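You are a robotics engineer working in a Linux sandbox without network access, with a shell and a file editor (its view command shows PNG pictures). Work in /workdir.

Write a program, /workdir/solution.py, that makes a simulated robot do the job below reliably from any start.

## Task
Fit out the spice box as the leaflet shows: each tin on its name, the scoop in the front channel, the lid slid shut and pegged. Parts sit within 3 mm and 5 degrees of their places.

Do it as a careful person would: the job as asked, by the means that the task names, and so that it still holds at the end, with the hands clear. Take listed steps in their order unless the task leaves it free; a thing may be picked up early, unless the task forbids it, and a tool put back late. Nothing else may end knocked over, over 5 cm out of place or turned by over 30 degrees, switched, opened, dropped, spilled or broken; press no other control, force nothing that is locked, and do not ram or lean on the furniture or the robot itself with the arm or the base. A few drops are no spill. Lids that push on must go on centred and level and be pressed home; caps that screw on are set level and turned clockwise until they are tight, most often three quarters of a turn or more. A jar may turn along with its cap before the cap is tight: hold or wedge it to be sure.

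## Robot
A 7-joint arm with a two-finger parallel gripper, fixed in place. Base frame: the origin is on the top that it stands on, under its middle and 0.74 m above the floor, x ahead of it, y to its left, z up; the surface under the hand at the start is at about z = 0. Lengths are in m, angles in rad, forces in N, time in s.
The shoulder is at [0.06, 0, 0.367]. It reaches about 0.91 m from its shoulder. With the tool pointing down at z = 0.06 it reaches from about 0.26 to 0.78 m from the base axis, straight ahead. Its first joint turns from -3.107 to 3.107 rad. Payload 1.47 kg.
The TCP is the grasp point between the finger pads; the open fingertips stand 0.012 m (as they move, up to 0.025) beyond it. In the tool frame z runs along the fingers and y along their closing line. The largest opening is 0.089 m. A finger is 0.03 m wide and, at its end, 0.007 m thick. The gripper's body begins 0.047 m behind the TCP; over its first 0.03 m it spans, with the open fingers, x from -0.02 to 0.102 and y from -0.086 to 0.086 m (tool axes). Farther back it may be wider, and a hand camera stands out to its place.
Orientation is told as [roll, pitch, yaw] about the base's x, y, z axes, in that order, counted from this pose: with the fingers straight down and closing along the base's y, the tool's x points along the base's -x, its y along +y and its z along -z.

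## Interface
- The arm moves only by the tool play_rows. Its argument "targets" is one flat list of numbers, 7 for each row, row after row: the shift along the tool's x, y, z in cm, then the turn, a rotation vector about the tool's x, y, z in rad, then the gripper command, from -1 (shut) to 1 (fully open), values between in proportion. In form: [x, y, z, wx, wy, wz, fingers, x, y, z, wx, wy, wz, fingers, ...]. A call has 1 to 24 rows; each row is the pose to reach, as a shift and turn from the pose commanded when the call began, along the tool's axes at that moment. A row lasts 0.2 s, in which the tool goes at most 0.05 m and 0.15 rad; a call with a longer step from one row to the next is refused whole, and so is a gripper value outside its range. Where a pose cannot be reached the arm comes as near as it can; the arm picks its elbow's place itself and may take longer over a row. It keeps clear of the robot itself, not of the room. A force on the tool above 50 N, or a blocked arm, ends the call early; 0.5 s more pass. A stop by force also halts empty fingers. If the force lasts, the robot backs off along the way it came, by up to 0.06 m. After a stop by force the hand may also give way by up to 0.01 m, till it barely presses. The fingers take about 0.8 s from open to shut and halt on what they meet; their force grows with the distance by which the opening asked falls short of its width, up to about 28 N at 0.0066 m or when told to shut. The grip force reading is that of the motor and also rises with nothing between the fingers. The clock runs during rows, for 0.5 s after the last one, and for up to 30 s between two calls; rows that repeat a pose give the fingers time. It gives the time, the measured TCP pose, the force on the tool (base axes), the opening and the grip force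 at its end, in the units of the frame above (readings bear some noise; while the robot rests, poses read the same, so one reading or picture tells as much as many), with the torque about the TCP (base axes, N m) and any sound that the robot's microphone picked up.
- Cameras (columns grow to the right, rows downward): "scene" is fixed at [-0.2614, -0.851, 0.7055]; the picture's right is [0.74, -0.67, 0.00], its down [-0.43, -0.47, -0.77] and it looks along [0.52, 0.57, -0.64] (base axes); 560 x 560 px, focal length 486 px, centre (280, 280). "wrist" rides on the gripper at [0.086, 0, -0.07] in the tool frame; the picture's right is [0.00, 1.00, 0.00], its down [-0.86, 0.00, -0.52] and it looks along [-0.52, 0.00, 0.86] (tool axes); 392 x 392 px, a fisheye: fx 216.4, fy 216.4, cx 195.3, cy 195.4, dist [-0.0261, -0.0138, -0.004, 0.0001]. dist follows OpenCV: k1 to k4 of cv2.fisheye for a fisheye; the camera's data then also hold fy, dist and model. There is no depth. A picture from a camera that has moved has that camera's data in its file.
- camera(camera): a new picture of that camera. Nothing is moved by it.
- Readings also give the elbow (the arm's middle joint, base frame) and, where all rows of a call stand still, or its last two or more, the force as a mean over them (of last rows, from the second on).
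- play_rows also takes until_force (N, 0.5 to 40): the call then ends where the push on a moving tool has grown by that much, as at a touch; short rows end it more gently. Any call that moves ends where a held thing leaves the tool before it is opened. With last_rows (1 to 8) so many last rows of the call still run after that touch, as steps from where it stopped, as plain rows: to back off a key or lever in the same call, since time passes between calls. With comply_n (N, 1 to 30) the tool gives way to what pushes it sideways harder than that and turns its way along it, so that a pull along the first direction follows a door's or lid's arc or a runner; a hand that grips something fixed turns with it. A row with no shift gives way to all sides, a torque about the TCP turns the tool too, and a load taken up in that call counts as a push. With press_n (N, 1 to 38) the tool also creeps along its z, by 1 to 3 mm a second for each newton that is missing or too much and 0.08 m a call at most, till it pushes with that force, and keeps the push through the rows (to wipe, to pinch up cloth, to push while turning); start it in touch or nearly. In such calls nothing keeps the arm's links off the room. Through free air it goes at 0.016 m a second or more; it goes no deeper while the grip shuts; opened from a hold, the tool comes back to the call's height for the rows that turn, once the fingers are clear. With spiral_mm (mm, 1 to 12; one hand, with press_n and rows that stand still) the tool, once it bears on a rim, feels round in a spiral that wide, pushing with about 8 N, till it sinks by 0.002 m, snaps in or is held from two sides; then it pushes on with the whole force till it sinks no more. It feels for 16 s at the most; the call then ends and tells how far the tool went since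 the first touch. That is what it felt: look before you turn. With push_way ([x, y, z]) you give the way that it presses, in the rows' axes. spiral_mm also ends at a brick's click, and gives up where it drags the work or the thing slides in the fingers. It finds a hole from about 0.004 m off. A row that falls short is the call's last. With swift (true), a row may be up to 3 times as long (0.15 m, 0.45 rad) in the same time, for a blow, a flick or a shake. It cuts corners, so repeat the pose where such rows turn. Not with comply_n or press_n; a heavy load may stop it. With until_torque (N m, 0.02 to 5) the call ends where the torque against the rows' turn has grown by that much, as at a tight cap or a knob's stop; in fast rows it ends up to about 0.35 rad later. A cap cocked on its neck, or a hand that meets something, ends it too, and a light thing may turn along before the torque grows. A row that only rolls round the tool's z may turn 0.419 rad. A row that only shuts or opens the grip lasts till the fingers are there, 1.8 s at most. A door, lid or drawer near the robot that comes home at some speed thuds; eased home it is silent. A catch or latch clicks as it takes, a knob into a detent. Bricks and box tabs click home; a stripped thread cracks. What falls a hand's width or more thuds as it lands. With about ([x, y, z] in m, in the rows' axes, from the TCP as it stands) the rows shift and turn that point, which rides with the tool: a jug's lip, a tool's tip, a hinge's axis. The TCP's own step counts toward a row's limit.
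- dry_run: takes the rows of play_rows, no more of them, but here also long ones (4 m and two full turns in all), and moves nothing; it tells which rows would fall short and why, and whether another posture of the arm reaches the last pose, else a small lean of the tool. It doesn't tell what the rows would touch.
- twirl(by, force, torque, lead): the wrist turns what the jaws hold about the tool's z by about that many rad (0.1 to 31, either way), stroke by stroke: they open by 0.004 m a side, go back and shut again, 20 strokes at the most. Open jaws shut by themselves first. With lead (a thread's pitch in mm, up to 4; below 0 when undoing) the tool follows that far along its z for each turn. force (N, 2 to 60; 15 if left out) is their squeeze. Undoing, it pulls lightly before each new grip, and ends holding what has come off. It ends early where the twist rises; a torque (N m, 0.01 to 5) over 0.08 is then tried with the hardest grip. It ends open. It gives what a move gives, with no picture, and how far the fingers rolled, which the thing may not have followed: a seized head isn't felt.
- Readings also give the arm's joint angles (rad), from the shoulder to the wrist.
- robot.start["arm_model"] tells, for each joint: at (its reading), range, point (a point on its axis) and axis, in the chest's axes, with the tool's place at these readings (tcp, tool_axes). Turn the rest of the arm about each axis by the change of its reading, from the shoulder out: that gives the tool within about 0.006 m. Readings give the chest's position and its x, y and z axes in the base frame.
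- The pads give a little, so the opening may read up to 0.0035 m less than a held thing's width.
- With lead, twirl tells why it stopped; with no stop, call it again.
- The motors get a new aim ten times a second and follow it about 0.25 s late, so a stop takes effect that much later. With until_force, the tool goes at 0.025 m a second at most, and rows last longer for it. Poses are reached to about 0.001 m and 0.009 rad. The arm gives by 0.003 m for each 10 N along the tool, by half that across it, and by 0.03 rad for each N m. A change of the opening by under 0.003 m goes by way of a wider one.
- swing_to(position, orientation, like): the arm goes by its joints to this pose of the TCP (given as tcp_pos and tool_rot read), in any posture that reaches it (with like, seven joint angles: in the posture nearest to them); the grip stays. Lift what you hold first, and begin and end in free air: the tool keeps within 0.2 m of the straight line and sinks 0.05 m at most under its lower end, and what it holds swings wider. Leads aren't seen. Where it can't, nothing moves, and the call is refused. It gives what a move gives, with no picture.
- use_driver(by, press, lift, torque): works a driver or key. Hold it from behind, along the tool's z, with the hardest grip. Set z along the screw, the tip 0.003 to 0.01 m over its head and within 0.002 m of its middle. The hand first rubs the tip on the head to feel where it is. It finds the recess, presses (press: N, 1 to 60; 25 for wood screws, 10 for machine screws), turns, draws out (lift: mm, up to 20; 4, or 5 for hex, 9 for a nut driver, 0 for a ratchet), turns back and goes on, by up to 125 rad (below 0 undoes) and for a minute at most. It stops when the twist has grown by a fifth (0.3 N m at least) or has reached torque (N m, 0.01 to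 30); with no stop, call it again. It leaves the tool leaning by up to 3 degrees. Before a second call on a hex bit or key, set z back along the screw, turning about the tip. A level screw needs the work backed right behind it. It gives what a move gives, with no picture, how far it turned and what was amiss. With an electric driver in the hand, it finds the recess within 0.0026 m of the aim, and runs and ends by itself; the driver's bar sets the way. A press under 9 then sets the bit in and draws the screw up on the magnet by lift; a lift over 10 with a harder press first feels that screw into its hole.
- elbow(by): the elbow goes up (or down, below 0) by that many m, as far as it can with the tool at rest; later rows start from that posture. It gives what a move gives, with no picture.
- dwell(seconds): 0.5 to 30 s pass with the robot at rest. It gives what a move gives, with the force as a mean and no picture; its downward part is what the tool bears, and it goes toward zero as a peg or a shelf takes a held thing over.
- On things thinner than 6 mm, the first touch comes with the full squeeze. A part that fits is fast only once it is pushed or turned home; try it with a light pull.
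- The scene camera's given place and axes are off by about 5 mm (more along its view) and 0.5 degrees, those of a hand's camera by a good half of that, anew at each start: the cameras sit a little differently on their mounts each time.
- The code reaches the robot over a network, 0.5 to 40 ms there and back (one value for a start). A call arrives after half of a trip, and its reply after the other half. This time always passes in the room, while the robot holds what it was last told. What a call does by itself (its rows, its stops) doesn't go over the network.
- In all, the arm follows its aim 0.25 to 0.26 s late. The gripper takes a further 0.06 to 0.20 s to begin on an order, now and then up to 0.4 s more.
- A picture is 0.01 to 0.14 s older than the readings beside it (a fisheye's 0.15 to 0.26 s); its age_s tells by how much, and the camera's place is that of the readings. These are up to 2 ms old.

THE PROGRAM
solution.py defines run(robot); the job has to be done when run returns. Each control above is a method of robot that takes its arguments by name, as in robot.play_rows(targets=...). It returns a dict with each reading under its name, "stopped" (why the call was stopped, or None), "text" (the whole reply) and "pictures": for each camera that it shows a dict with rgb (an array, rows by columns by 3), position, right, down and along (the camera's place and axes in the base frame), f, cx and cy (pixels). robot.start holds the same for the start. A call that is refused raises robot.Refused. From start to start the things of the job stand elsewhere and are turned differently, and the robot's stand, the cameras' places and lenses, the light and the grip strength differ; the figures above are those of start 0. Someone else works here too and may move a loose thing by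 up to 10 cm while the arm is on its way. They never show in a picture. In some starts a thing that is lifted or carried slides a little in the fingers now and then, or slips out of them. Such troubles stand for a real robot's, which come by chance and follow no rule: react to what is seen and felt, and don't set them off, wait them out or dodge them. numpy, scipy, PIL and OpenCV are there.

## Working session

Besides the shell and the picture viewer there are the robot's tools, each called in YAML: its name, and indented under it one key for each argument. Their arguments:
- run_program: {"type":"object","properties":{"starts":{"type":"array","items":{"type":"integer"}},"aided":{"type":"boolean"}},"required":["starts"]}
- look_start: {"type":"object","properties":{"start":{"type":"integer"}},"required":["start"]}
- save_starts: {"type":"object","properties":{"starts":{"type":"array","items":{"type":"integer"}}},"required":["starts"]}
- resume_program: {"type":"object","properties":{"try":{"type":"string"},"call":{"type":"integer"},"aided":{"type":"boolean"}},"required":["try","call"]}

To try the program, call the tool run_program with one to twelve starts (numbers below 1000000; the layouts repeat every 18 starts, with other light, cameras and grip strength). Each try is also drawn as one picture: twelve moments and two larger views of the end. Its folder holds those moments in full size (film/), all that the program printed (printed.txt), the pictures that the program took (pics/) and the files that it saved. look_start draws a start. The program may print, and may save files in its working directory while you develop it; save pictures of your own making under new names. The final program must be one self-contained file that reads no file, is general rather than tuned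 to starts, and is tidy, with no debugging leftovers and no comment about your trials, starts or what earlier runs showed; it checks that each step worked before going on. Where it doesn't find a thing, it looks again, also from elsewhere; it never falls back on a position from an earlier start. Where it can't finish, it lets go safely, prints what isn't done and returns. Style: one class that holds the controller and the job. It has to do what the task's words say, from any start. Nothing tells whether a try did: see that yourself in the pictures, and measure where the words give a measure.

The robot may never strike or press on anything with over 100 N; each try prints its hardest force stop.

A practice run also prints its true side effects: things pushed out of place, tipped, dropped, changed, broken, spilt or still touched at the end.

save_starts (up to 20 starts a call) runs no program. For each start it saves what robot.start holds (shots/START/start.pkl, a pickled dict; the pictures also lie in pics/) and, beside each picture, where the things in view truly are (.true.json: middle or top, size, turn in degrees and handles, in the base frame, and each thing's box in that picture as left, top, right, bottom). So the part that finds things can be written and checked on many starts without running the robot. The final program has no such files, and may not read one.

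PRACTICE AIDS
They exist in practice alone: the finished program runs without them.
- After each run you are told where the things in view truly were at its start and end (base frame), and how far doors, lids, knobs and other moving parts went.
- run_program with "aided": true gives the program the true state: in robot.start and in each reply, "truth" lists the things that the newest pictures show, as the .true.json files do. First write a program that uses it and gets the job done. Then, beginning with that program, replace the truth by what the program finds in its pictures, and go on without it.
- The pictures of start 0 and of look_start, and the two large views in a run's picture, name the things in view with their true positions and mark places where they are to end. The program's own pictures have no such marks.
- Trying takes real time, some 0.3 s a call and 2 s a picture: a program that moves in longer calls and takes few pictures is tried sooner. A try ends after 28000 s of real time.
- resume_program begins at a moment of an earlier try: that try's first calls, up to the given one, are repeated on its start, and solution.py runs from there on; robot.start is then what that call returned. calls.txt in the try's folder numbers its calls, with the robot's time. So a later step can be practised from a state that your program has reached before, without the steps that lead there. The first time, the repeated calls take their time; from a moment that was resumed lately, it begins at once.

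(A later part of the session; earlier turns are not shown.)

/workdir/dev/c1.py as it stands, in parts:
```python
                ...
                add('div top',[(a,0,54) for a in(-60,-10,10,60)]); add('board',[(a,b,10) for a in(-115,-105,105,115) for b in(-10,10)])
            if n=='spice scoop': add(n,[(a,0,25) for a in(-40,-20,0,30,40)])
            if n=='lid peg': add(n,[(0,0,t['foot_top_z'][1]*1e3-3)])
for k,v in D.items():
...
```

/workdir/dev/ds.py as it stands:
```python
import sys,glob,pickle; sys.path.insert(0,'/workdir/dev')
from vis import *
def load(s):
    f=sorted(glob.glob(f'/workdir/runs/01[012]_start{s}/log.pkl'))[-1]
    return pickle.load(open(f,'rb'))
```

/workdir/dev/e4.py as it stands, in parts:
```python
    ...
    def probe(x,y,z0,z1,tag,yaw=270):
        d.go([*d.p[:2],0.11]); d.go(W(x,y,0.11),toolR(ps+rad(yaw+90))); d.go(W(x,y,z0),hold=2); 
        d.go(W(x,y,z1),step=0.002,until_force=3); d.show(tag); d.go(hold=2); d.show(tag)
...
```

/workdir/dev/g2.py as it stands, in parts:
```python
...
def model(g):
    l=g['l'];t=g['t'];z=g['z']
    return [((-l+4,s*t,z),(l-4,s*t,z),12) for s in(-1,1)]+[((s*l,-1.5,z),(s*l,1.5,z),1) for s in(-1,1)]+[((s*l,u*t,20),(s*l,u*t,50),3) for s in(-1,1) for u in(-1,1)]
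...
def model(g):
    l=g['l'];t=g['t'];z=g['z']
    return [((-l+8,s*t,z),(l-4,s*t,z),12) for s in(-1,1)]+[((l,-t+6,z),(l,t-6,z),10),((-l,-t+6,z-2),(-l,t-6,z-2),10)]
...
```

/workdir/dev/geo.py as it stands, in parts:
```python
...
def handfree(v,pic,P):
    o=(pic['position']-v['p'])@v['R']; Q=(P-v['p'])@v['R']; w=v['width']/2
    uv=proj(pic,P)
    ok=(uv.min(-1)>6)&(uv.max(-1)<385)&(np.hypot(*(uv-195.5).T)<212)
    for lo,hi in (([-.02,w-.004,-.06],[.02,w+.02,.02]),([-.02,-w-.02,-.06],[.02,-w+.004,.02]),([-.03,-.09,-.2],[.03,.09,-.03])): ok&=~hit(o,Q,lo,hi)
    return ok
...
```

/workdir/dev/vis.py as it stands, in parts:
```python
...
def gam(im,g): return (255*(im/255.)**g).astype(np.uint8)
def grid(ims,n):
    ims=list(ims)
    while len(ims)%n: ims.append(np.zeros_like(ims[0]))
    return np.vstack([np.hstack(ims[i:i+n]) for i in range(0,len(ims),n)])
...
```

```bash
cd /workdir; cat > src/geom.py <<'E'
"""Fit out the spice box: dividers, tins, scoop, sliding lid and peg."""
from types import SimpleNamespace

import cv2
import numpy as np
from scipy.ndimage import gaussian_filter1d
from scipy.spatial.transform import Rotation

MM = 1e-3
DEG = np.pi / 180

# The hand's frame is the tool's, turned so that it matches the base frame when
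# the fingers point down: z runs up the fingers, y along their closing line, and
# the camera stands out along -x.
FLIP = np.array([-1.0, 1.0, -1.0])
AXIS = np.array([0.06, 0.0])
OPEN = 0.0889
PLATE = (np.array([-0.14, -0.125, 0.07]), np.array([0.14, 0.225, 0.10]))

# Materials as log(R/G), log(G/B) and log brightness against the gripper's white body.
PAINTS = {
    'table': (-0.07, 0.035, -0.45), 'board': (0.19, 0.40, -0.1), 'wood': (0.36, 0.31, -0.5),
    'brass': (0.26, 0.82, -0.4), 'white': (0.02, 0.0, 0.2), 'black': (0.06, 0.0, -1.0),
    'red': (0.88, 0.10, -0.7), 'yellow': (0.24, 1.25, -0.3), 'purple': (0.40, -0.48, -0.6),
    'green': (-0.44, 0.48, -0.6)}
# Tins by cell, in the leaflet's order: the back row, then the front row.
TINS = {'turmeric': 'yellow', 'chilli': 'red', 'cumin': 'wood',
        'kokum': 'purple', 'salt': 'white', 'coriander': 'green'}
CELLS = [(-3.5 + 57 * i, 17.1 + 28.5 * j) for j in (1, -1) for i in (-1, 0, 1)]


def frame(p=(0, 0, 0), yaw=0.0, pitch=0.0, roll=0.0):
    T = np.eye(4)
    T[:3, :3] = Rotation.from_euler('xyz', [roll, pitch, yaw]).as_matrix()
    T[:3, 3] = p
    return T


def mm(x=0.0, y=0.0, z=0.0, yaw=0.0, pitch=0.0, roll=0.0):
    """A frame given in millimetres and degrees."""
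    return frame((x * MM, y * MM, z * MM), yaw * DEG, pitch * DEG, roll * DEG)


def twist(x):
    T = np.eye(4)
    T[:3, :3] = Rotation.from_rotvec(x[3:]).as_matrix()
    T[:3, 3] = x[:3]
    return T


def inv(T):
    return np.linalg.inv(T)


def apply(T, points):
    return points @ T[:3, :3].T + T[:3, 3]


def angles(T):
    """Yaw, pitch and roll."""
    return Rotation.from_matrix(T[:3, :3]).as_euler('xyz')[::-1]


def turn_of(T):
    return np.arccos(np.clip((np.trace(T[:3, :3]) - 1) / 2, -1, 1))


def tilt_of(T):
    return np.arccos(np.clip(T[2, 2], -1, 1))


def wrap(angle):
    return (angle + np.pi) % (2 * np.pi) - np.pi


def bearing(p):
    return np.arctan2(p[..., 1] - AXIS[1], p[..., 0] - AXIS[0])


def radius(p):
    return np.hypot(p[..., 0] - AXIS[0], p[..., 1] - AXIS[1])


def lattice(xs, ys, zs):
    return np.array([(x, y, z) for x in xs for y in ys for z in zs], float)


def ring(r, z, n, x=0.0, y=0.0):
    a = np.arange(n) * 2 * np.pi / n
    return np.stack([x + r * np.cos(a), y + r * np.sin(a), np.full(n, z, float)], 1)


def outline(x0, x1, y0, y1, z):
    """The four sides of a level rectangle, without its corners."""
    return ([((x0 + 2, y, z), (x1 - 2, y, z)) for y in (y0, y1)]
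            + [((x, y0 + 2, z), (x, y1 - 2, z)) for x in (x0, x1)])


def shape(lines=(), circles=(), blocks=(), drums=(), inside=(), outside=(), step=10.0, period=360):
    """A thing's model from measures in mm, about the middle of its underside.

    Lines and circles (r, z, x) are its edges; blocks (low, high) and upright drums
    (r, z0, z1) are its body; inside and outside list (points, paints) that should and
    should not be seen there. It looks the same after a turn by period degrees.
    """
    mid, half = [], []
    for a, b in np.array(lines, float):
        n = max(1, round(np.linalg.norm(b - a) / step))
        mid += [a + (b - a) * (k + 0.5) / n for k in range(n)]
        half += [(b - a) / (2 * n)] * n
    for r, z, x in circles:
        rim = ring(r, 0, int(np.clip(r * 1.6, 8, 32)))
        mid += list(rim + (x, 0, z))
        half += list(np.cross((0, 0, 1), rim) * 2.5 / len(rim))
    spots = [(np.array(points, float) * MM, paints.split(), sign)
             for sign, group in ((1, inside), (-1, outside)) for points, paints in group]
    return SimpleNamespace(mid=np.array(mid) * MM, half=np.array(half) * MM, spots=spots, period=period * DEG,
                           blocks=np.array(blocks, float) * MM, drums=np.array(drums, float) * MM)


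def box_shape(empty):
    lines = outline(-95.5, 95.5, -80.5, 80.5, 69)[:3] + outline(-86.6, 77, -71.6, 71.6, 69)[:3]
    lines += [((x, -68, 58.1), (x, 68, 58.1)) for x in (79.5, 95.5)]
    lines += [((-80, y, 54.2), (75, y, 54.2)) for y in (-37.5, -43.4)]
    inside = [(lattice((-70, -25, 25, 70), (-76, 76), (69,)), 'wood'),
              (lattice((-91, 88), (-55, -20, 20, 55), (58,)), 'wood')]
    if empty:
        for (x, y), paint in zip(CELLS, TINS.values()):
            if paint != 'wood':
                lines += outline(x - 21, x + 21, y - 8, y + 8, 10.7)
                inside.append((lattice((x - 15, x, x + 15), (y - 4, y + 4), (11,)), paint + ' brass' * (paint == 'yellow')))
    walls = [((-95, 72, 0), (95, 80, 68.5)), ((-95, -80, 0), (95, -72, 68.5)), ((-95, -80, 0), (-87, 80, 68.5)),
             ((80, -80, 0), (95, 80, 57.5)), ((-87, -43, 0), (80, -38, 53.5)), ((-95, -80, 0), (95, 80, 9.5))]
    return shape(lines, [(3.5, 58.1, 87.5)], walls, inside=inside, step=12)


def divider_shape(length, notches):
    end = length / 2
    cuts = np.r_[-end + 3, [n + d for n in notches for d in (-6, 6)], end - 3].reshape(-1, 2)
    lines = [((a, y, 44), (b, y, 44)) for a, b in cuts for y in (-2.4, 2.4)]
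    lines += [((x, y - 0.6, 44), (x, y + 0.6, 44)) for x in (-end, end) for y in (-0.9, 0, 0.9)]
    lines += [((x, y, 8), (x, y, 42)) for x in (-end, end) for y in (-2.4, 2.4)]
    along = np.linspace(-end + 6, end - 6, 8)
    return shape(lines, blocks=[((-end + 0.3, -2.1, 0), (end - 0.3, 2.1, 43.7))], period=180,
                 inside=[(lattice(along, (0,), (10, 25, 41)), 'wood')],
                 outside=[(lattice((-end - 9, end + 9), (0,), (20, 30, 44)), 'wood'),
                          (lattice(along[1::2], (-22, 22), (30,)), 'wood')])


def tin_shape(paint):
    paints = paint + ' brass' * (paint == 'yellow')
    return shape(circles=[(23.3, 29.6, 0), (6.8, 45.7, 0)], drums=[(23.4, 0, 29.5), (6.9, 34, 45.6)], period=0,
                 inside=[(ring(17, 30, 12), paints), (ring(3, 45, 4), 'brass yellow')],
                 outside=[(ring(33, 25, 12), paints)])


SHAPES = {
    'empty box': box_shape(True),
    'box': box_shape(False),
    'long divider': divider_shape(164.6, (-28.5, 28.5)),
    'short divider': divider_shape(108, ()),
    'scoop': shape([((-52, y, 11.5), (18, y, 11.5)) for y in (-6, 6)] + [((-55, -4, 11.5), (-55, 0, 11.5)), ((-55, 0, 11.5), (-55, 4, 11.5))]
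                   + outline(20, 55, -11, 11, 12) + outline(20, 55, -11, 11, 0)[:2], step=6,
                   blocks=[((-54.5, -5.5, 0.5), (20, 5.5, 11)), ((20.5, -10.5, 0.5), (54.5, 10.5, 11.5))],
                   inside=[(lattice(range(-48, 20, 12), (0,), (7,)), 'black'), (lattice((26, 37, 49), (-7, 7), (7,)), 'black')],
                   outside=[(lattice(range(-48, 10, 14), (-14, 14), (7,)), 'black'), (lattice((-64, 64), (0,), (7,)), 'black'),
                            (lattice((28, 46), (-20, 20), (7,)), 'black')]),
    'lid': shape(outline(-90, 93.7, -74.8, 74.8, 5)[:2] + [((93.7, -72, 5), (93.7, 72, 5)), ((-93.7, -68, 3), (-93.7, 68, 3))],
                 [(10.3, 26.7, 0), (3.5, 5, 85)], [((-90, -74.5, 0), (93.3, 74.5, 4.6))], [(10.4, 14, 26.6)], step=12, period=180,
                 inside=[(lattice((-82, -40, 40, 76), (-64, -30, 30, 64), (5,)), 'wood'), (ring(5, 26, 5), 'brass yellow')],
                 outside=[(np.r_[lattice((-60, 0, 60), (-83, 83), (5,)), lattice((-102, 102), (-50, 0, 50), (5,))], 'wood')]),
    'peg': shape(circles=[(6.8, 35.7, 0), (6.8, 20.3, 0)], drums=[(6.9, 20.4, 35.6), (3, 2, 20)], period=0,
                 inside=[(np.r_[ring(3, 33, 4), ring(3, 24, 4)], 'brass yellow')], outside=[(ring(17, 30, 8), 'brass yellow')]),
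    'leaflet': shape([((-200, -96, 1), (200, -96, 1))], step=25,
                     inside=[([(x, -96 + 0.725 * z, z) for x in (-200, 200) for z in (10, 60, 110, 160)], 'white'),
                             (lattice(range(-180, 181, 40), (-89,), (10,)), 'white'),
                             (lattice(range(-180, 181, 40), (-110,), (1,)), 'table board')],
                     outside=[([(x, -96 + 0.725 * z, z) for x in (-222, 222) for z in (10, 60)], 'white')]),
    **{name: tin_shape(paint) for name, paint in TINS.items()}}
E
cat > src/see.py <<'E'
    # ---------------------------------------------------------------- pictures

    def develop(self, picture, hand, width):
        """A picture with its camera's frame and a map for each paint."""
        rgb = picture['rgb'].astype(np.float32)
        log = np.log(cv2.GaussianBlur(rgb, (0, 0), 0.6) + 6)
        hue = np.stack([log[..., 0] - log[..., 1], log[..., 1] - log[..., 2], log.mean(2)], 2)
        hue -= np.median(hue[350:385, 120:270], axis=(0, 1))
        apart = (hue[:, :, None] - np.array(list(PAINTS.values()), np.float32)) / (0.06, 0.12, 0.45)
        label = (apart ** 2).sum(3).argmin(2)
        camera = np.eye(4)
        u, _, v = np.linalg.svd(np.array([picture['right'], picture['down'], picture['along']]).T)
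        camera[:3, :3], camera[:3, 3] = u @ v, picture['position']
        return SimpleNamespace(
            rgb=rgb, hue=hue, camera=camera, hand=hand, width=width, dist=picture['dist'],
            focal=np.array([picture['f'], picture.get('fy', picture['f'])]), centre=np.array([picture['cx'], picture['cy']]),
            paint={name: cv2.GaussianBlur((label == k).astype(np.float32), (0, 0), 0.6) for k, name in enumerate(PAINTS)})

    def eye(self, view):
        return (view.camera @ self.mount)[:3, 3]

    def project(self, view, points, mount=None):
        c = apply(inv(view.camera @ (self.mount if mount is None else mount)), points)
        r = np.hypot(c[..., 0], c[..., 1]) + 1e-9
        a = np.arctan2(r, c[..., 2])
        bent = a * np.polyval([*view.dist[::-1], 1], np.minimum(a, 1.3) ** 2)
        return view.centre + view.focal * c[..., :2] * (bent / r)[..., None]

    @staticmethod
    def sample(image, pixels, how=cv2.INTER_LINEAR):
        flat = pixels.reshape(len(pixels), -1, 2).astype(np.float32)
        values = cv2.remap(image, flat[..., 0], flat[..., 1], how)
        return values.reshape(pixels.shape[:-1] + image.shape[2:])

    @staticmethod
    def hidden(eye, points, blocks, drums=()):
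        """Which points lie behind the blocks or drums, as seen from the eye."""
        ray = points - eye
        ray[np.abs(ray) < 1e-9] = 1e-9
        out = np.zeros(points.shape[:-1], bool)
        for low, high in blocks:
            a, b = (low - eye) / ray, (high - eye) / ray
            enter, leave = np.minimum(a, b).max(-1), np.maximum(a, b).min(-1)
            out |= (enter < leave) & (leave > 0) & (enter < 0.996)
        for r, z0, z1 in drums:
            a, b = (z0 - eye[2]) / ray[..., 2], (z1 - eye[2]) / ray[..., 2]
            level = (ray[..., :2] ** 2).sum(-1)
            nearest = -(ray[..., :2] @ eye[:2]) / level
            chord = np.sqrt(np.maximum(nearest ** 2 - (eye[:2] @ eye[:2] - (0.96 * r) ** 2) / level, 0))
            enter, leave = np.maximum(np.minimum(a, b), nearest - chord), np.minimum(np.maximum(a, b), nearest + chord)
            out |= (enter < leave) & (leave > 0) & (enter < 0.996)
        return out

    def in_sight(self, view, points, others=()):
        """Which points are in the picture and not behind the hand, the robot's plate or the other things."""
        eye, pixels = self.eye(view), self.project(view, points)
        seen = (np.abs(pixels - 195.5).max(-1) < 190) & (np.linalg.norm(pixels - 195.5, axis=-1) < 208)
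        w = view.width / 2
        hand = [((-0.017, w + 0.0003, -0.03), (0.017, w + 0.012, 0.06)), ((-0.017, -w - 0.012, -0.03), (0.017, -w - 0.0003, 0.06)),
                ((-0.018, w + 0.003, -0.002), (0.018, w + 0.025, 0.06)), ((-0.018, -w - 0.025, -0.002), (0.018, -w - 0.003, 0.06)),
                ((-0.03, -0.09, 0.04), (0.03, 0.09, 0.2))]
        for T, blocks, drums in [(view.hand, np.array(hand), ()), (np.eye(4), [PLATE], ())] + [(T, s.blocks, s.drums) for s, T in others]:
            seen &= ~self.hidden(apply(inv(T), eye), apply(inv(T), points), blocks, drums)
        return seen

    def edges(self, model, eye):
        """Middles and half spans of the edge pieces that the thing turns to an eye, in its own frame."""
        mid, half = [model.mid], [model.half]
        for r, z0, z1 in model.drums:
            if np.hypot(*eye[:2]) > 1.2 * r + 0.3 * abs(eye[2] - z1):
                for side in (-1, 1):
                    a = np.arctan2(eye[1], eye[0]) + side * np.arccos(r / np.hypot(*eye[:2]))
                    mid.append(lattice([r * np.cos(a)], [r * np.sin(a)], np.linspace(z0, z1, 7)[1::2]))
                    half.append(np.tile((0, 0, (z1 - z0) / 7), (3, 1)))
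        mid, half = np.vstack(mid), np.vstack(half)
        free = ~self.hidden(eye, mid, model.blocks, model.drums)
        return mid[free], half[free]

    def trace(self, view, model, T, reach, others):
        """Look for the model's edges within reach pixels: points, pixels found, normals and weights."""
        mid, half = self.edges(model, apply(inv(T), self.eye(view)))
        span = apply(T, mid[:, None] + half[:, None] * np.linspace(-1, 1, 7)[:, None])
        line = self.project(view, span)
        along = line[:, -1] - line[:, 0]
        keep = self.in_sight(view, span[:, ::3], others).all(1) & (np.linalg.norm(along, axis=1) > 0.3)
        mid, line, along = mid[keep], line[keep], along[keep]
        if not len(mid):
            return mid, np.zeros((0, 2)), np.zeros((0, 2)), np.zeros(0)
        normal = along[:, ::-1] * (-1, 1) / np.linalg.norm(along, axis=1)[:, None]
        s = np.arange(-reach - 1.75, reach + 1.76, 0.25)
        profile = self.sample(view.rgb, line[:, :, None] + normal[:, None, None] * s[:, None], cv2.INTER_CUBIC).mean(1)
        slope = 4 * np.linalg.norm(gaussian_filter1d(profile, 2.4, axis=1, order=1), axis=2)[:, 6:-6]
        before, at, after, s = slope[:, :-2], slope[:, 1:-1], slope[:, 2:], s[7:-7]
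        merit = np.where((at >= before) & (at > after), np.sqrt(at) * np.exp(-0.5 * (s / reach) ** 2), 0)
        i, k = np.arange(len(mid)), merit.argmax(1)
        before, at, after = before[i, k], at[i, k], after[i, k]
        offset = s[k] + np.clip(0.125 * (before - after) / (before - 2 * at + after - 1e-9), -0.25, 0.25)
        weight = np.where(merit[i, k] > 0, np.clip((at - 1.5) / 6, 0, 1), 0)
        return mid, line[:, 3] + normal * offset[:, None], normal, weight

    def fit(self, model, T, views, play, others=(), pivot=None, reaches=(3, 2, 1.5), calibrate=False):
        """Move the model onto its edges; play gives the likely error in mm and degrees along the pivot's axes."""
        pivot = T if pivot is None else pivot
        scale = np.r_[np.array(play) * np.repeat([MM, DEG], 3), np.repeat([3 * MM, 0.3 * DEG], 3) * calibrate]
        free = np.flatnonzero(scale)
        mount, x = self.mount, np.zeros(12)

        def placed(x):
            return pivot @ twist((x * scale)[:6]) @ inv(pivot) @ T, mount @ twist((x * scale)[6:])

        def misses(x):
            pose, camera = placed(x)
            return np.concatenate([((self.project(v, apply(pose, mid), camera) - found) * normal).sum(1)
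                                   for v, (mid, found, normal, _) in zip(views, traces)])

        for reach in reaches:
            traces = [self.trace(v, model, placed(x)[0], reach, others) for v in views]
            weight = np.concatenate([t[3] for t in traces])
            slopes = np.stack([misses(x + 0.01 * np.eye(12)[k]) - misses(x) for k in free], 1) / 0.01
            for _ in range(6):
                miss = misses(x)
                w = weight / (1 + (miss / (0.25 * reach)) ** 2) / 0.6 ** 2
                x[free] -= np.linalg.solve(slopes.T @ (slopes * w[:, None]) + np.eye(len(free)), slopes.T @ (w * miss) + x[free])
            self.mount = placed(x)[1]
        return placed(x)[0]

    def support(self, model, T, views, others=()):
        """How well the pictures bear a pose out, by edges and by paints, each from 0 to 1."""
        hits = []
        for view in views:
            mid, found, _, weight = self.trace(view, model, T, 1.5, others)
            hits += list(np.minimum(1, 2 * weight) * (np.linalg.norm(found - self.project(view, apply(T, mid)), axis=1) < 0.8))
        shares = {1: [], -1: []}
        for points, paints, sign in model.spots:
            values = []
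            for view in views:
                world = apply(T, points)
                shown = sum(self.sample(view.paint[p], self.project(view, world)) for p in paints)
                values += list(shown[self.in_sight(view, world, others)])
            shares[sign] += [np.mean(values)] if values else []
        if len(hits) < 6 or not shares[1]:
            return 0.0, 0.0
        return np.mean(hits), np.mean(shares[1]) - 0.5 * np.mean(shares[-1] or [0])

    def scan(self, model, rest, views, centre, reach, cell, others=(), most=3):
        """The likeliest poses within reach of a centre, for a thing that rests as given but for its yaw."""
        mid, half = self.edges(model, apply(inv(rest), rest[:3, 3] + (1e-4, 0, 5.0)))
        mid, half = apply(rest, mid), half @ rest[:3, :3].T
        level = np.abs(half[:, 2]) < 0.3 * np.linalg.norm(half, axis=1)
        mid, half = mid[level], half[level]
        probes = [(p, 'edge', np.exp(-2j * (np.arctan2(h[1], h[0]) + np.pi / 2)) / len(mid)) for p, h in zip(mid, half)]
        for points, paints, sign in model.spots:
            share = (1 if sign > 0 else -0.5) / sum(s == sign for _, _, s in model.spots) / len(points)
            probes += [(p, tuple(paints), share) for p in apply(rest, points)]
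        size = max(np.hypot(*p[:2]) for p, _, _ in probes)
        n, pad = int(reach / cell), int(size / cell) + 2
        ticks = np.arange(-n - pad, n + pad + 1) * cell
        ground = np.stack(np.meshgrid(centre[0] + ticks, centre[1] + ticks, [0.0]), -1)[:, :, 0]
        fields = {}
        for z in {round(p[2] / cell) for p, _, _ in probes}:
            plane = ground + (0, 0, z * cell)
            kinds = {kind for p, kind, _ in probes if round(p[2] / cell) == z}
            total, count = dict.fromkeys(kinds, 0), 0.25
            for view in views:
                pixels = self.project(view, plane)
                seen = self.in_sight(view, plane[::3, ::3], others).astype(np.float32)
                seen = cv2.erode(cv2.resize(seen, plane.shape[:2]), np.ones((2, 2)))
                seen *= ((self.eye(view)[2] - z * cell) / np.linalg.norm(plane - self.eye(view), axis=2)).astype(np.float32) ** 2
                count = count + seen
                for kind in kinds:
                    if kind == 'edge':
                        flat = cv2.GaussianBlur(self.sample(view.rgb, pixels), (0, 0), 0.7)
                        gx, gy = cv2.Sobel(flat, -1, 1, 0) / 8, cv2.Sobel(flat, -1, 0, 1) / 8
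                        value = ((gx + 1j * gy) ** 2).sum(2) / ((gx ** 2 + gy ** 2).sum(2) + 8.0 ** 2)
                    else:
                        value = self.sample(sum(view.paint[p] for p in kind), pixels)
                    total[kind] = total[kind] + seen * value
            fields.update({(z, kind): total[kind] / count for kind in kinds})
        period = model.period if tilt_of(rest) < 0.1 else 2 * np.pi
        best, best_yaw = np.full((2 * n + 1,) * 2, -1, np.float32), np.zeros((2 * n + 1,) * 2, np.float32)
        for yaw in np.linspace(0, period, max(1, round(period * size / cell / 1.5)), endpoint=False):
            score = np.zeros_like(best)
            turned = apply(frame(yaw=yaw), np.array([p for p, _, _ in probes]))
            for (col, row, z), (_, kind, share) in zip(np.round(turned / cell).astype(int), probes):
                patch = fields[z, kind][pad + row:pad + row + 2 * n + 1, pad + col:pad + col + 2 * n + 1]
                score += (patch * np.complex64(share * np.exp(-2j * yaw))).real if kind == 'edge' else patch * np.float32(share)
            best_yaw[score > best] = yaw
            best = np.maximum(best, score)
        found = []
        for _ in range(most):
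            row, col = np.unravel_index(best.argmax(), best.shape)
            found.append((float(best[row, col]), frame(ground[pad + row, pad + col], best_yaw[row, col]) @ rest))
            cv2.circle(best, (int(col), int(row)), int(np.clip(0.5 * size, 0.01, 0.03) / cell), -1, -1)
        return found
E
cat > dev/off.py <<'E'
import sys,time; sys.path.insert(0,'/workdir/dev')
from ds import load, grid, gam, pickle
exec(open('/workdir/src/geom.py').read()+'\nclass See:\n'+open('/workdir/src/see.py').read())
def setup(s):
    L,T=load(s); J=See(); J.mount=np.eye(4)
    V=[J.develop(l['pic'],l['hand'],l['width']) for l in L]
    for v,l in zip(V,L): v.tag=l['tag']
    return J,V,T
def tpose(t): return frame([*t['centre'][:2],t['foot_top_z'][0]],np.radians(t['yaw']))
def err(T,t,per=360):
    D=T[:3,3]-tpose(t)[:3,3]; a=(np.degrees(angles(T)[0])-t['yaw']+per/2)%per-per/2 if per else 0
    return '(%.1f %.1f %.1f|%.1f)'%(*D*1e3,a)
def draw(J,v,items,k=3,crop=None,g=0.8):
    im=gam(cv2.resize(v.rgb[:,:,::-1],None,fx=k,fy=k,interpolation=cv2.INTER_CUBIC).clip(0,255),g).copy()
    for m,T in items:
        mid,half=J.edges(m,apply(inv(T),J.eye(v))); ok=J.in_sight(v,apply(T,mid))
        for p,o in zip((J.project(v,apply(T,mid))+.5)*k-.5,ok): cv2.circle(im,(int(p[0]*8),int(p[1]*8)),8,(0,255,0) if o else (0,0,255),-1,cv2.LINE_AA,3)
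    if crop:
        c=((J.project(v,apply(items[0][1],items[0][0].mid)).mean(0))*k).astype(int); im=cv2.copyMakeBorder(im,*[2000]*4,0); im=im[c[1]+2000-crop:c[1]+2000+crop,c[0]+2000-crop:c[0]+2000+crop]
    return im
E
cat > dev/t1.py <<'E'
from off import *
out={}
for s in range(18,36):
    J,V,T=setup(s); S=[v for v in V if v.tag=='survey']; B=[v for v in V if v.tag=='box']; tb=[t for t in T if t['name']=='spice box'][0]
    t=time.time(); F=J.scan(SHAPES['empty box'],np.eye(4),S,(0.36,0),0.54,0.004); t=time.time()-t
    m=SHAPES['empty box']; P=F[0][1]
    P=J.scan(m,np.eye(4),B,P[:3,3],0.015,0.002,most=1)[0][1]
    P=J.fit(m,P,B,(5,5,0,0,0,3),reaches=(6,4,3,2,1.5,1.5),calibrate=True)
    print(s,round(t,1),[round(f[0],2) for f in F],err(F[0][1],tb),err(P,tb),np.round(J.support(m,P,B),2),(J.mount[:3,3]*1e3).round(1),round(turn_of(J.mount)/DEG,2))
    out[s]=(J.mount,P)
pickle.dump(out,open('/workdir/dev/cals.pkl','wb'))
E
python dev/t1.py
```

```text
Traceback (most recent call last):
  File "/workdir/dev/t1.py", line 5, in <module>
    t=time.time(); F=J.scan(SHAPES['empty box'],np.eye(4),S,(0.36,0),0.54,0.004); t=time.time()-t
                     ~~~~~~^^^^^^^^^^^^^^^^^^^^^^^^^^^^^^^^^^^^^^^^^^^^^^^^^^^^^
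  File "<string>", line 366, in scan
KeyError: (np.int64(15), ('wood',))
```

```bash
cd /workdir; python - <<'E'
s=open('src/see.py').read()
s=s.replace("""            for (col, row, z), (_, kind, share) in zip(np.round(turned / cell).astype(int), probes):
                patch = fields[z, kind][""","""            for (col, row), (p, kind, share) in zip(np.round(turned[:, :2] / cell).astype(int), probes):
                patch = fields[round(p[2] / cell), kind][""")
open('src/see.py','w').write(s)
E
python dev/t1.py
```

```text
18 3.0 [1.15, 0.53, 0.52] (4.0 -1.0 0.0|-1.4) (1.0 0.2 0.0|0.0) [0.99 0.81] [-0.4  0.6  0.6] 0.63
19 2.9 [1.19, 0.53, 0.52] (0.0 0.0 0.0|1.4) (-0.0 -1.5 0.0|0.1) [0.97 0.86] [ 1.4 -0.1  3.9] 0.47
20 2.8 [1.11, 0.5, 0.47] (0.0 5.0 0.0|0.9) (-0.8 -0.0 0.0|0.1) [0.97 0.84] [1.8 2.4 1.5] 0.2
21 3.0 [1.19, 0.58, 0.53] (0.0 -1.0 0.0|-1.3) (-1.1 0.6 0.0|-0.2) [0.98 0.83] [ 0.8 -1.1  6.9] 0.39
22 2.8 [1.11, 0.55, 0.49] (-3.0 1.0 0.0|-0.7) (-0.8 -0.5 0.0|-0.1) [0.96 0.86] [ 2.3 -1.2  3.8] 0.16
23 3.0 [1.06, 0.52, 0.48] (2.0 4.0 0.0|-1.1) (-0.2 -0.2 0.0|-0.3) [0.97 0.84] [2.2 0.4 0.6] 0.4
24 2.8 [1.1, 0.5, 0.5] (1.0 0.0 0.0|1.0) (-0.4 -1.0 0.0|0.1) [0.96 0.85] [ 1.3  1.1 -2.3] 0.39
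25 2.5 [1.03, 0.52, 0.49] (-3.0 6.0 0.0|-0.4) (-1.3 -0.2 0.0|-0.1) [0.94 0.85] [ 1.5  1.9 -3.2] 0.52
26 2.5 [1.16, 0.54, 0.53] (-2.0 0.0 0.0|-0.1) (-0.5 -0.8 0.0|0.1) [0.97 0.82] [ 1.  -1.7  1.8] 0.4
27 2.7 [1.19, 0.57, 0.54] (-5.0 0.0 0.0|-0.6) (-0.9 0.1 0.0|-0.1) [0.95 0.85] [-1.7 -3.4 -1.7] 0.6
28 2.5 [1.22, 0.57, 0.52] (1.0 -1.0 0.0|-1.3) (0.5 0.1 0.0|-0.1) [0.98 0.84] [ 0.9 -3.2 -1.4] 0.59
29 3.3 [1.23, 0.55, 0.53] (-1.0 -2.0 0.0|0.6) (-0.9 -0.4 0.0|0.1) [0.96 0.87] [-1.  -2.  -0.3] 0.27
30 3.1 [1.21, 0.55, 0.47] (0.0 1.0 0.0|0.1) (-0.7 -0.9 0.0|-0.3) [0.99 0.85] [ 1.2 -1.6  2.2] 0.36
31 3.3 [1.31, 0.56, 0.52] (-4.0 -4.0 0.0|0.3) (-1.4 -1.4 0.0|0.6) [0.98 0.86] [ 0.4 -2.9 -2.2] 0.28
32 3.5 [1.17, 0.54, 0.5] (2.0 2.0 0.0|-0.1) (-0.1 0.4 0.0|0.4) [0.97 0.86] [-0.5  1.   4.8] 0.19
33 3.7 [1.18, 0.54, 0.52] (3.0 2.0 0.0|0.1) (-0.7 0.0 0.0|0.1) [0.98 0.82] [-0.8  1.8  6.3] 0.26
34 2.7 [0.99, 0.49, 0.47] (2.0 2.0 0.0|-0.7) (1.2 -0.3 0.0|0.2) [0.96 0.81] [-3.5  0.7  0.9] 0.43
35 3.1 [1.13, 0.51, 0.5] (-1.0 0.0 0.0|0.6) (0.3 -0.4 0.0|0.7) [0.97 0.81] [ 0.8  1.1 -0.8] 0.37
```

```bash
cd /workdir; cat > dev/t2.py <<'E'
from off import *
C=pickle.load(open('/workdir/dev/cals.pkl','rb')); out={}
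BLK=SimpleNamespace(blocks=np.array([[[-95,-80,0],[95,80,69]]])*MM,drums=())
for s in range(int(sys.argv[1]),int(sys.argv[2])):
    J,V,T=setup(s); S=[v for v in V if v.tag=='survey']; J.mount,B=C[s]; t0=time.time()
    line=str(s); others=[(BLK,B)]
    def near(P,name):
        ts=[t for t in T if t['name'].replace(' tin','').split()[-1]==name.split()[-1] and (name.split()[0] in t['name'])]
        return min(ts,key=lambda t:np.linalg.norm(P[:2,3]-t['centre'][:2])) if ts else None
    for name,z,cell,most in [('leaflet',0,.008,2),('lid',10,.004,2)]+[(n,10,.003,2) for n in TINS]+[('scoop',16,.003,2),('long divider',10,.003,2),('short divider',10,.003,3),('peg',5,.003,2)]:
        F=J.scan(SHAPES[name],mm(z=z),S,(0.36,0) if name!='leaflet' else B[:2,3],0.7 if name!='leaflet' else 0.5,cell,others,most)
        k=2 if name=='short divider' else 1
        es=[]
        for f in F[:k]:
            t=near(f[1],name); d=np.linalg.norm(f[1][:2,3]-t['centre'][:2])*1e3 if t else -1
            per=SHAPES[name].period; a=abs(wrap((angles(f[1])[0]-np.radians(t['yaw']))*2*np.pi/per)*per/360/DEG/DEG) if per and t else 0
            es.append('%d'%d+('/%d'%a if per else ''))
            if name!='leaflet': others.append((SHAPES[name],f[1]))
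            out[s,name,len(es)]=f[1]
        line+=' | %s %.1f-%.1f %s'%(name[:3],F[k-1][0],F[k][0],','.join(es))
    print(line,int(time.time()-t0),flush=True)
E
export OMP_NUM_THREADS=1; (python dev/t2.py 18 27 > /tmp/a.txt 2>&1 &  python dev/t2.py 27 36 > /tmp/b.txt 2>&1; wait); cat /tmp/a.txt /tmp/b.txt
```

```text
18 | lea 1.5-1.3 9/1 | lid 1.2-0.7 1/3 | tur 1.1-0.9 1 | chi 1.1-0.9 1 | cum 0.9-0.9 177 | kok 1.0-0.9 1 | sal 1.3-0.9 1 | cor 1.2-0.9 0 | sco 1.2-1.0 0/1 | lon 1.0-0.9 2/0 | sho 0.9-0.9 2/4,71/0 | peg 0.8-0.7 6 23
19 | lea 1.4-1.3 3/0 | lid 1.1-0.6 3/0 | tur 1.2-0.9 2 | chi 1.2-0.9 2 | cum 1.1-0.9 2 | kok 1.1-0.9 2 | sal 1.3-0.9 1 | cor 1.2-0.9 2 | sco 1.3-0.9 2/0 | lon 1.3-1.0 4/0 | sho 1.2-1.1 4/1,2/1 | peg 1.0-0.7 1 20
20 | lea 1.5-1.2 6/0 | lid 1.1-0.7 1/0 | tur 1.1-1.0 1 | chi 1.1-0.9 3 | cum 0.9-0.9 172 | kok 1.0-0.9 1 | sal 1.3-0.8 1 | cor 0.9-0.9 3 | sco 1.3-1.1 2/2 | lon 1.2-0.9 4/2 | sho 1.1-1.0 2/4,3/0 | peg 0.9-0.7 822 22
21 | lea 1.5-1.2 7/0 | lid 1.2-0.6 2/2 | tur 1.1-0.9 2 | chi 1.0-0.9 2 | cum 1.0-0.9 2 | kok 0.9-0.9 3 | sal 1.3-0.8 1 | cor 0.9-0.9 185 | sco 1.3-0.9 2/0 | lon 1.3-1.0 2/3 | sho 1.1-1.1 2/3,3/1 | peg 0.7-0.7 722 19
22 | lea 1.6-1.2 3/1 | lid 1.2-0.7 2/0 | tur 1.1-0.8 1 | chi 1.0-0.8 2 | cum 1.0-0.8 3 | kok 0.8-0.8 3 | sal 1.3-0.8 2 | cor 1.0-0.8 3 | sco 1.3-0.9 3/0 | lon 1.1-1.0 0/1 | sho 1.2-1.1 2/0,2/0 | peg 1.0-0.7 1 22
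23 | lea 1.6-1.3 4/1 | lid 1.1-0.6 4/0 | tur 1.2-0.9 1 | chi 1.1-0.9 1 | cum 1.0-0.9 2 | kok 1.0-0.9 2 | sal 1.3-0.9 1 | cor 1.1-0.9 2 | sco 1.3-1.0 4/0 | lon 1.3-1.0 3/2 | sho 1.1-1.0 2/4,3/4 | peg 0.9-0.7 1 22
24 | lea 1.4-1.2 12/0 | lid 1.3-0.7 3/0 | tur 1.2-0.9 3 | chi 1.0-0.9 1 | cum 0.9-0.8 179 | kok 0.9-0.8 123 | sal 1.3-0.8 1 | cor 0.9-0.8 215 | sco 1.4-0.9 3/1 | lon 1.3-1.0 5/0 | sho 1.2-1.1 3/0,0/0 | peg 1.0-0.7 4 21
25 | lea 1.6-1.3 7/0 | lid 1.0-0.6 2/2 | tur 1.1-0.9 2 | chi 1.0-0.8 4 | cum 0.8-0.8 80 | kok 0.8-0.8 86 | sal 1.2-0.8 4 | cor 0.8-0.8 117 | sco 1.3-0.9 3/2 | lon 1.3-0.9 2/1 | sho 1.2-1.0 1/1,1/3 | peg 0.7-0.7 148 19
26 | lea 1.5-1.2 7/0 | lid 1.3-0.6 1/0 | tur 1.2-0.9 2 | chi 1.0-0.8 2 | cum 0.8-0.8 5 | kok 0.9-0.8 3 | sal 1.2-0.8 2 | cor 0.9-0.8 2 | sco 1.2-1.0 3/2 | lon 1.2-1.0 1/0 | sho 1.2-1.0 2/2,3/2 | peg 0.8-0.8 2 21
27 | lea 1.5-1.3 8/0 | lid 1.2-0.7 2/0 | tur 1.1-0.9 3 | chi 1.0-0.8 2 | cum 0.9-0.8 2 | kok 0.9-0.8 4 | sal 1.3-0.8 2 | cor 0.9-0.8 4 | sco 1.3-0.9 3/0 | lon 1.2-1.0 2/2 | sho 1.2-1.1 2/0,2/0 | peg 1.0-0.7 1 24
28 | lea 1.6-1.3 3/0 | lid 1.3-0.7 1/0 | tur 1.2-1.0 4 | chi 1.2-1.0 2 | cum 1.0-1.0 2 | kok 1.2-1.0 1 | sal 1.2-1.0 2 | cor 1.4-0.9 0 | sco 1.3-0.8 3/1 | lon 1.1-1.0 3/2 | sho 1.0-1.0 3/5,65/5 | peg 0.8-0.7 6 22
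29 | lea 1.6-1.3 6/1 | lid 1.1-0.6 2/0 | tur 1.1-0.9 4 | chi 1.0-0.8 2 | cum 0.8-0.8 4 | kok 0.8-0.8 5 | sal 1.2-0.8 2 | cor 1.0-0.8 4 | sco 1.3-1.0 5/2 | lon 1.2-1.0 4/1 | sho 1.2-1.1 3/3,2/0 | peg 0.7-0.7 718 21
30 | lea 1.5-1.2 8/0 | lid 1.2-0.6 1/0 | tur 1.3-0.9 3 | chi 1.1-0.9 1 | cum 0.9-0.9 1 | kok 0.9-0.9 88 | sal 1.2-0.9 2 | cor 1.0-0.9 3 | sco 1.3-0.9 2/1 | lon 1.2-1.0 2/2 | sho 1.3-1.1 2/0,1/0 | peg 0.9-0.7 1 19
31 | lea 1.4-1.2 4/0 | lid 1.2-0.6 3/0 | tur 1.2-0.9 4 | chi 1.2-0.9 3 | cum 0.9-0.9 183 | kok 0.9-0.9 3 | sal 1.3-0.9 3 | cor 1.0-0.9 4 | sco 1.3-0.9 4/0 | lon 1.2-1.0 8/2 | sho 1.2-1.0 1/1,2/1 | peg 0.9-0.9 744 21
32 | lea 1.6-1.2 6/1 | lid 1.2-0.6 3/0 | tur 1.1-0.9 0 | chi 0.9-0.9 2 | cum 0.9-0.8 164 | kok 0.9-0.8 127 | sal 1.3-0.8 1 | cor 0.9-0.9 2 | sco 1.3-0.8 1/1 | lon 1.2-0.9 2/3 | sho 1.2-1.1 10/3,3/3 | peg 0.9-0.8 1 21
33 | lea 1.5-1.2 2/1 | lid 1.2-0.6 1/1 | tur 1.2-0.9 2 | chi 1.1-0.9 1 | cum 0.9-0.9 1 | kok 0.9-0.9 3 | sal 1.3-0.8 2 | cor 1.0-0.9 2 | sco 1.3-1.0 2/0 | lon 1.3-0.9 4/2 | sho 1.1-1.1 2/2,5/2 | peg 0.7-0.7 705 22
34 | lea 1.6-1.2 3/0 | lid 1.3-0.6 1/0 | tur 1.2-0.9 1 | chi 1.2-0.9 2 | cum 0.9-0.9 188 | kok 1.0-0.9 0 | sal 1.3-0.9 0 | cor 1.0-0.9 1 | sco 1.1-0.8 2/4 | lon 1.0-0.9 4/0 | sho 1.0-0.9 2/0,68/0 | peg 0.8-0.6 189 21
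35 | lea 1.5-1.3 4/1 | lid 1.1-0.6 4/0 | tur 1.2-0.9 3 | chi 1.0-0.9 0 | cum 0.9-0.9 167 | kok 0.9-0.9 1 | sal 1.3-0.9 3 | cor 1.0-0.9 2 | sco 1.3-0.9 4/2 | lon 1.3-0.9 3/1 | sho 1.2-1.1 5/3,3/0 | peg 1.1-0.9 1 20
```

```bash
cd /workdir; python - <<'E'
s=open('src/see.py').read()
a=s.index("        probes = [(p, 'edge'"); b=s.index("        size = max(")
s=s[:a]+"""        probes = [(p, 'edge', 0, np.exp(-2j * (np.arctan2(h[1], h[0]) + np.pi / 2)) / len(mid)) for p, h in zip(mid, half)]
        for group, (points, paints, _) in enumerate(model.spots, 1):
            probes += [(p, tuple(paints), group, 1 / len(points)) for p in apply(rest, points)]
        places = np.array([probe[0] for probe in probes])
        layers = np.round(places[:, 2] / cell).astype(int)
"""+s[b:]
s=s.replace("size = max(np.hypot(*p[:2]) for p, _, _ in probes)","size = np.hypot(*places[:, :2].T).max()")
s=s.replace("for z in {round(p[2] / cell) for p, _, _ in probes}:","for z in set(layers):")
s=s.replace("kinds = {kind for p, kind, _ in probes if round(p[2] / cell) == z}","kinds = {probe[1] for probe, layer in zip(probes, layers) if layer == z}")
a=s.index("            score = np.zeros_like(best)"); b=s.index("            best_yaw[score > best]")
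s=s[:a]+"""            sums = np.zeros((len(model.spots) + 1, *best.shape), np.float32)
            corners = pad + np.round(apply(frame(yaw=yaw), places)[:, :2] / cell).astype(int)
            for (col, row), z, (_, kind, group, share) in zip(corners, layers, probes):
                patch = fields[z, kind][row:row + len(best), col:col + len(best)]
                sums[group] += patch * np.float32(share) if group else (patch * np.complex64(share * np.exp(-2j * yaw))).real
            score = (0.25 + sums[0]) * self.blend(model, sums[1:])
"""+s[b:]
a=s.index("        shares = {1: [], -1: []}"); b=s.index("    def scan(")
s=s[:a]+"""        shares = []
        for points, paints, _ in model.spots:
            world, values = apply(T, points), []
            for view in views:
                shown = sum(self.sample(view.paint[p], self.project(view, world)) for p in paints)
                values += list(shown[self.in_sight(view, world, others)])
            shares.append(np.mean(values) if values else 0.5)
        return (np.mean(hits), self.blend(model, shares)) if len(hits) >= 6 else (0.0, 0.0)

    @staticmethod
    def blend(model, shares):
        \"\"\"One mark for the shares of each group of spots that show their paint.\"\"\"
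        inside = [0.05 + share for share, (_, _, sign) in zip(shares, model.spots) if sign > 0]
        outside = [1 - 0.8 * share for share, (_, _, sign) in zip(shares, model.spots) if sign < 0]
        return np.prod(inside, axis=0) ** (1 / len(inside)) * np.prod(outside, axis=0)

"""+s[b:]
open('src/see.py','w').write(s)
s=open('src/geom.py').read()
s=s.replace("""((-200, -96, 1), (200, -96, 1))], step=25,
""","""((-200, -96, 1), (200, -96, 1))], step=25,
                     blocks=[((-214, -96 + 0.725 * z, z), (214, 100, z + 27)) for z in range(0, 265, 27)],
""")
open('src/geom.py','w').write(s)
s=open('dev/t2.py').read()
s=s.replace("if name!='leaflet': others","others").replace("%.1f-%.1f","%.2f-%.2f")
s=s.replace("for n in TINS]","for n in sorted(TINS,key=lambda n:n=='cumin')]")
open('dev/t2.py','w').write(s)
E
export OMP_NUM_THREADS=1; (python dev/t2.py 18 27 > /tmp/a.txt 2>&1 &  python dev/t2.py 27 36 > /tmp/b.txt 2>&1; wait); cat /tmp/a.txt /tmp/b.txt | sed 's/0\././g'
```

```text
18 | lea .19-.16 4/1 | lid .54-.17 1/3 | tur .47-.24 1 | chi .49-.15 1 | kok .39-.15 1 | sal .64-.23 1 | cor .60-.15 0 | cum .30-.28 3 | sco .48-.40 0/1 | lon .33-.30 5/2 | sho .30-.30 60/4,19/12 | peg .30-.22 6 29
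19 | lea .20-.14 12/2 | lid .46-.17 1/0 | tur .53-.27 2 | chi .53-.15 2 | kok .50-.15 2 | sal .63-.25 1 | cor .53-.16 2 | cum .44-.26 2 | sco .65-.31 2/0 | lon .62-.42 4/0 | sho .48-.41 4/1,2/1 | peg .43-.22 1 25
20 | lea .20-.14 6/0 | lid .45-.18 1/0 | tur .51-.36 1 | chi .47-.14 3 | kok .39-.14 1 | sal .58-.16 1 | cor .37-.16 3 | cum .31-.27 4 | sco .62-.36 2/2 | lon .56-.33 4/2 | sho .48-.36 4/0,3/0 | peg .27-.20 1 24
21 | lea .20-.13 7/0 | lid .57-.16 2/2 | tur .47-.34 2 | chi .44-.14 2 | kok .36-.14 3 | sal .60-.18 1 | cor .37-.18 2 | cum .40-.26 2 | sco .64-.27 2/0 | lon .59-.43 2/3 | sho .46-.43 2/3,3/1 | peg .24-.22 2 23
22 | lea .19-.13 3/1 | lid .54-.18 2/0 | tur .51-.28 1 | chi .43-.14 2 | kok .30-.14 3 | sal .46-.14 2 | cor .43-.14 3 | cum .38-.25 3 | sco .63-.30 3/0 | lon .45-.42 4/3 | sho .50-.45 8/5,4/5 | peg .43-.24 1 23
23 | lea .20-.14 4/1 | lid .44-.16 3/0 | tur .53-.29 1 | chi .47-.15 1 | kok .38-.15 2 | sal .59-.21 1 | cor .46-.15 2 | cum .39-.29 2 | sco .65-.31 4/0 | lon .57-.45 3/2 | sho .46-.38 2/4,3/4 | peg .37-.25 1 23
24 | lea .17-.14 7/0 | lid .59-.16 3/0 | tur .51-.26 3 | chi .40-.14 1 | kok .27-.14 3 | sal .58-.14 1 | cor .27-.14 4 | cum .28-.22 5 | sco .71-.27 3/1 | lon .61-.37 5/2 | sho .49-.39 4/0,4/4 | peg .42-.26 4 24
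25 | lea .20-.14 7/0 | lid .42-.17 2/2 | tur .50-.31 2 | chi .41-.14 4 | kok .20-.14 3 | sal .35-.16 4 | cor .30-.14 2 | cum .28-.26 0 | sco .60-.28 3/2 | lon .57-.34 2/1 | sho .54-.35 1/1,4/3 | peg .23-.21 6 26
26 | lea .19-.14 7/0 | lid .60-.16 1/0 | tur .54-.32 2 | chi .43-.14 2 | kok .34-.14 3 | sal .50-.14 2 | cor .36-.18 2 | cum .32-.27 5 | sco .56-.26 6/2 | lon .55-.35 1/0 | sho .50-.37 0/2,2/2 | peg .31-.27 2 23
27 | lea .19-.14 8/0 | lid .58-.18 2/0 | tur .47-.33 3 | chi .41-.13 2 | kok .33-.13 4 | sal .52-.17 2 | cor .37-.13 4 | cum .33-.23 2 | sco .60-.31 3/0 | lon .48-.42 4/2 | sho .49-.41 1/4,3/0 | peg .36-.22 1 29
28 | lea .19-.15 3/0 | lid .59-.17 1/0 | tur .58-.24 4 | chi .57-.17 2 | kok .52-.17 1 | sal .52-.21 2 | cor .69-.15 0 | cum .43-.31 2 | sco .60-.28 3/1 | lon .45-.43 208/89 | sho .35-.34 3/5,65/5 | peg .31-.23 6 23
29 | lea .20-.13 6/1 | lid .50-.16 2/0 | tur .50-.34 4 | chi .44-.14 2 | kok .30-.14 2 | sal .51-.15 2 | cor .39-.16 4 | cum .32-.26 4 | sco .64-.29 5/2 | lon .52-.37 4/1 | sho .47-.44 3/0,2/0 | peg .23-.21 718 24
30 | lea .18-.13 8/0 | lid .58-.17 1/0 | tur .58-.33 3 | chi .48-.16 1 | kok .34-.16 5 | sal .58-.18 2 | cor .39-.16 3 | cum .37-.27 1 | sco .64-.27 2/1 | lon .50-.38 2/2 | sho .56-.35 2/0,3/4 | peg .34-.23 1 23
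31 | lea .17-.14 4/0 | lid .56-.15 3/0 | tur .57-.29 4 | chi .54-.15 3 | kok .37-.15 3 | sal .63-.15 3 | cor .40-.15 4 | cum .33-.29 6 | sco .67-.29 4/0 | lon .52-.40 8/2 | sho .48-.35 1/1,2/1 | peg .32-.21 3 24
32 | lea .20-.14 6/1 | lid .57-.18 3/0 | tur .48-.33 0 | chi .38-.13 2 | kok .27-.13 1 | sal .56-.13 1 | cor .36-.15 2 | cum .29-.24 2 | sco .63-.25 1/1 | lon .53-.35 2/3 | sho .48-.38 10/3,3/3 | peg .34-.21 1 24
33 | lea .19-.14 2/1 | lid .53-.16 1/1 | tur .53-.29 2 | chi .45-.14 1 | kok .34-.14 3 | sal .55-.19 1 | cor .39-.16 2 | cum .35-.26 1 | sco .67-.28 2/0 | lon .61-.34 4/2 | sho .48-.43 2/2,5/2 | peg .25-.21 2 25
34 | lea .21-.16 3/0 | lid .59-.16 1/0 | tur .58-.25 1 | chi .59-.14 2 | kok .43-.15 0 | sal .51-.19 0 | cor .41-.15 3 | cum .28-.19 188 | sco .52-.27 2/4 | lon .30-.28 4/0 | sho .28-.27 2/0,5/0 | peg .27-.19 189 26
35 | lea .19-.13 4/1 | lid .49-.16 4/0 | tur .54-.34 3 | chi .42-.15 0 | kok .34-.15 1 | sal .56-.16 3 | cor .42-.15 2 | cum .33-.27 3 | sco .60-.31 4/2 | lon .63-.37 3/1 | sho .48-.40 8/5,1/0 | peg .48-.22 1 24
```

```bash
cd /workdir; cat > dev/t3.py <<'E'
from off import *
import collections
C=pickle.load(open('/workdir/dev/cals.pkl','rb')); D=collections.defaultdict(list); ims=collections.defaultdict(list)
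NM={'sliding lid':'lid','lid peg':'peg','spice scoop':'scoop'}
for s in range(18,36):
    J,V,T=setup(s); J.mount,B=C[s]
    for t in T:
        n=NM.get(t['name'],t['name'].replace(' tin',''))
        c=np.array(t['centre']); W=[v for v in V if v.tag==t['name'] and np.linalg.norm(v.hand[:2,3]-c[:2])<(0.066 if 'short' in n else .2)]
        if n not in SHAPES or not W or t['tilt']>5: 
            if W: print(s,n,'tilt',t['tilt'],t['foot_top_z'])
            continue
        m=SHAPES[n]; z0=t['foot_top_z'][0]
        F=J.scan(m,frame((0,0,z0)),W,c,0.04,0.0015,most=2)
        P=J.fit(m,F[0][1],W,(3,3,3,0,0,3*bool(m.period)),reaches=(4,3,2,1.5))
        sup=J.support(m,P,W); P2=J.fit(m,F[1][1],W,(3,3,3,0,0,3*bool(m.period)),reaches=(4,3,2,1.5)); sup2=J.support(m,P2,W) if np.linalg.norm((P2-P)[:3,3])>.004 else (0,0)
        e=(P[:3,3]-tpose(t)[:3,3])*1e3; per=m.period/DEG; a=(angles(P)[0]/DEG-t['yaw']+per/2)%per-per/2 if per else 0
        D[n].append([*e,a,F[0][0],F[1][0],*sup,*sup2,s])
        if s in(21,34): ims[0]+=[draw(J,v,[(m,P)],3 if n!='lid' and 'div' not in n else 1.5,150) for v in W]
np.set_printoptions(linewidth=200,suppress=True,precision=2)
for n,v in D.items():
    v=np.array(v); print(n,len(v)); print('  med',np.median(v,0)[:-1]); print('  min',v.min(0)[:-1]); print('  max',v.max(0)[:-1])
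cv2.imwrite('/workdir/v/a.png',grid(ims[0],6))
E
python dev/t3.py
```

```text
23 scoop tilt 13 [0.01, 0.033]
25 peg tilt 90 [0.009, 0.025]
30 scoop tilt 18 [0.007, 0.035]
34 peg tilt 90 [-0.003, 0.016]
long divider 18
  med [-0.49  0.03  0.4  -0.09  0.6   0.33  0.94  0.78  0.42  0.71]
  min [-1.08 -1.37 -0.35 -0.44  0.33  0.23  0.77  0.55  0.35  0.49]
  max [1.01 1.15 0.92 0.4  0.65 0.37 1.   0.81 0.59 0.89]
short divider 36
  med [-0.41  0.1   0.49 -0.15  0.56  0.27  0.92  0.82  0.45  0.52]
  min [-1.51 -5.53 -4.42 -3.22  0.5   0.24  0.52  0.68  0.31  0.22]
  max [2.11 2.94 3.01 0.45 0.62 0.35 0.99 0.99 0.84 0.67]
turmeric 18
  med [-0.52 -0.24  0.13  0.    0.81  0.18  0.89  1.05  0.28  0.63]
  min [-1.59 -1.19 -0.35  0.    0.75  0.16  0.82  1.01  0.22  0.44]
  max [0.6  1.07 0.65 0.   0.84 0.22 0.92 1.05 0.34 0.68]
cumin 18
  med [-0.46 -0.2   0.01  0.    0.71  0.07  0.88  0.9   0.3   0.29]
  min [-1.31 -1.28 -0.57  0.    0.59  0.05  0.76  0.86  0.23  0.15]
  max [1.61 0.99 0.65 0.   0.75 0.09 0.93 0.94 0.38 0.35]
salt 18
  med [-0.61  0.09  0.52  0.    0.93  0.05  0.95  1.02  0.31  0.12]
  min [-2.05 -0.97  0.14  0.    0.83  0.04  0.92  0.92  0.26  0.1 ]
  max [0.99 1.43 1.1  0.   0.96 0.05 0.97 1.04 0.42 0.14]
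scoop 16
  med [-0.29 -0.48 -0.93  0.02  0.7   0.26  0.83  1.05  0.38  0.52]
  min [-4.6  -1.63 -2.7  -2.73  0.3   0.19  0.53  0.72  0.27  0.29]
  max [0.96 0.2  0.27 0.47 0.81 0.28 0.95 1.05 0.53 0.57]
lid 18
  med [ 0.07 -1.17  0.51  0.05  0.6   0.07  0.71  1.04  0.42  0.15]
  min [-1.1  -2.03 -0.56 -0.55  0.5   0.06  0.58  0.89  0.32  0.14]
  max [2.43 1.58 3.3  0.83 0.65 0.07 0.8  1.05 0.51 0.17]
peg 16
  med [-0.8  -0.33 -2.05  0.    0.54  0.08  0.66  0.9   0.41  0.47]
  min [-1.95 -0.93 -4.13  0.    0.45  0.06  0.54  0.79  0.28  0.17]
  max [ 0.77  0.88 -0.85  0.    0.7   0.16  0.74  1.03  0.65  0.73]
```

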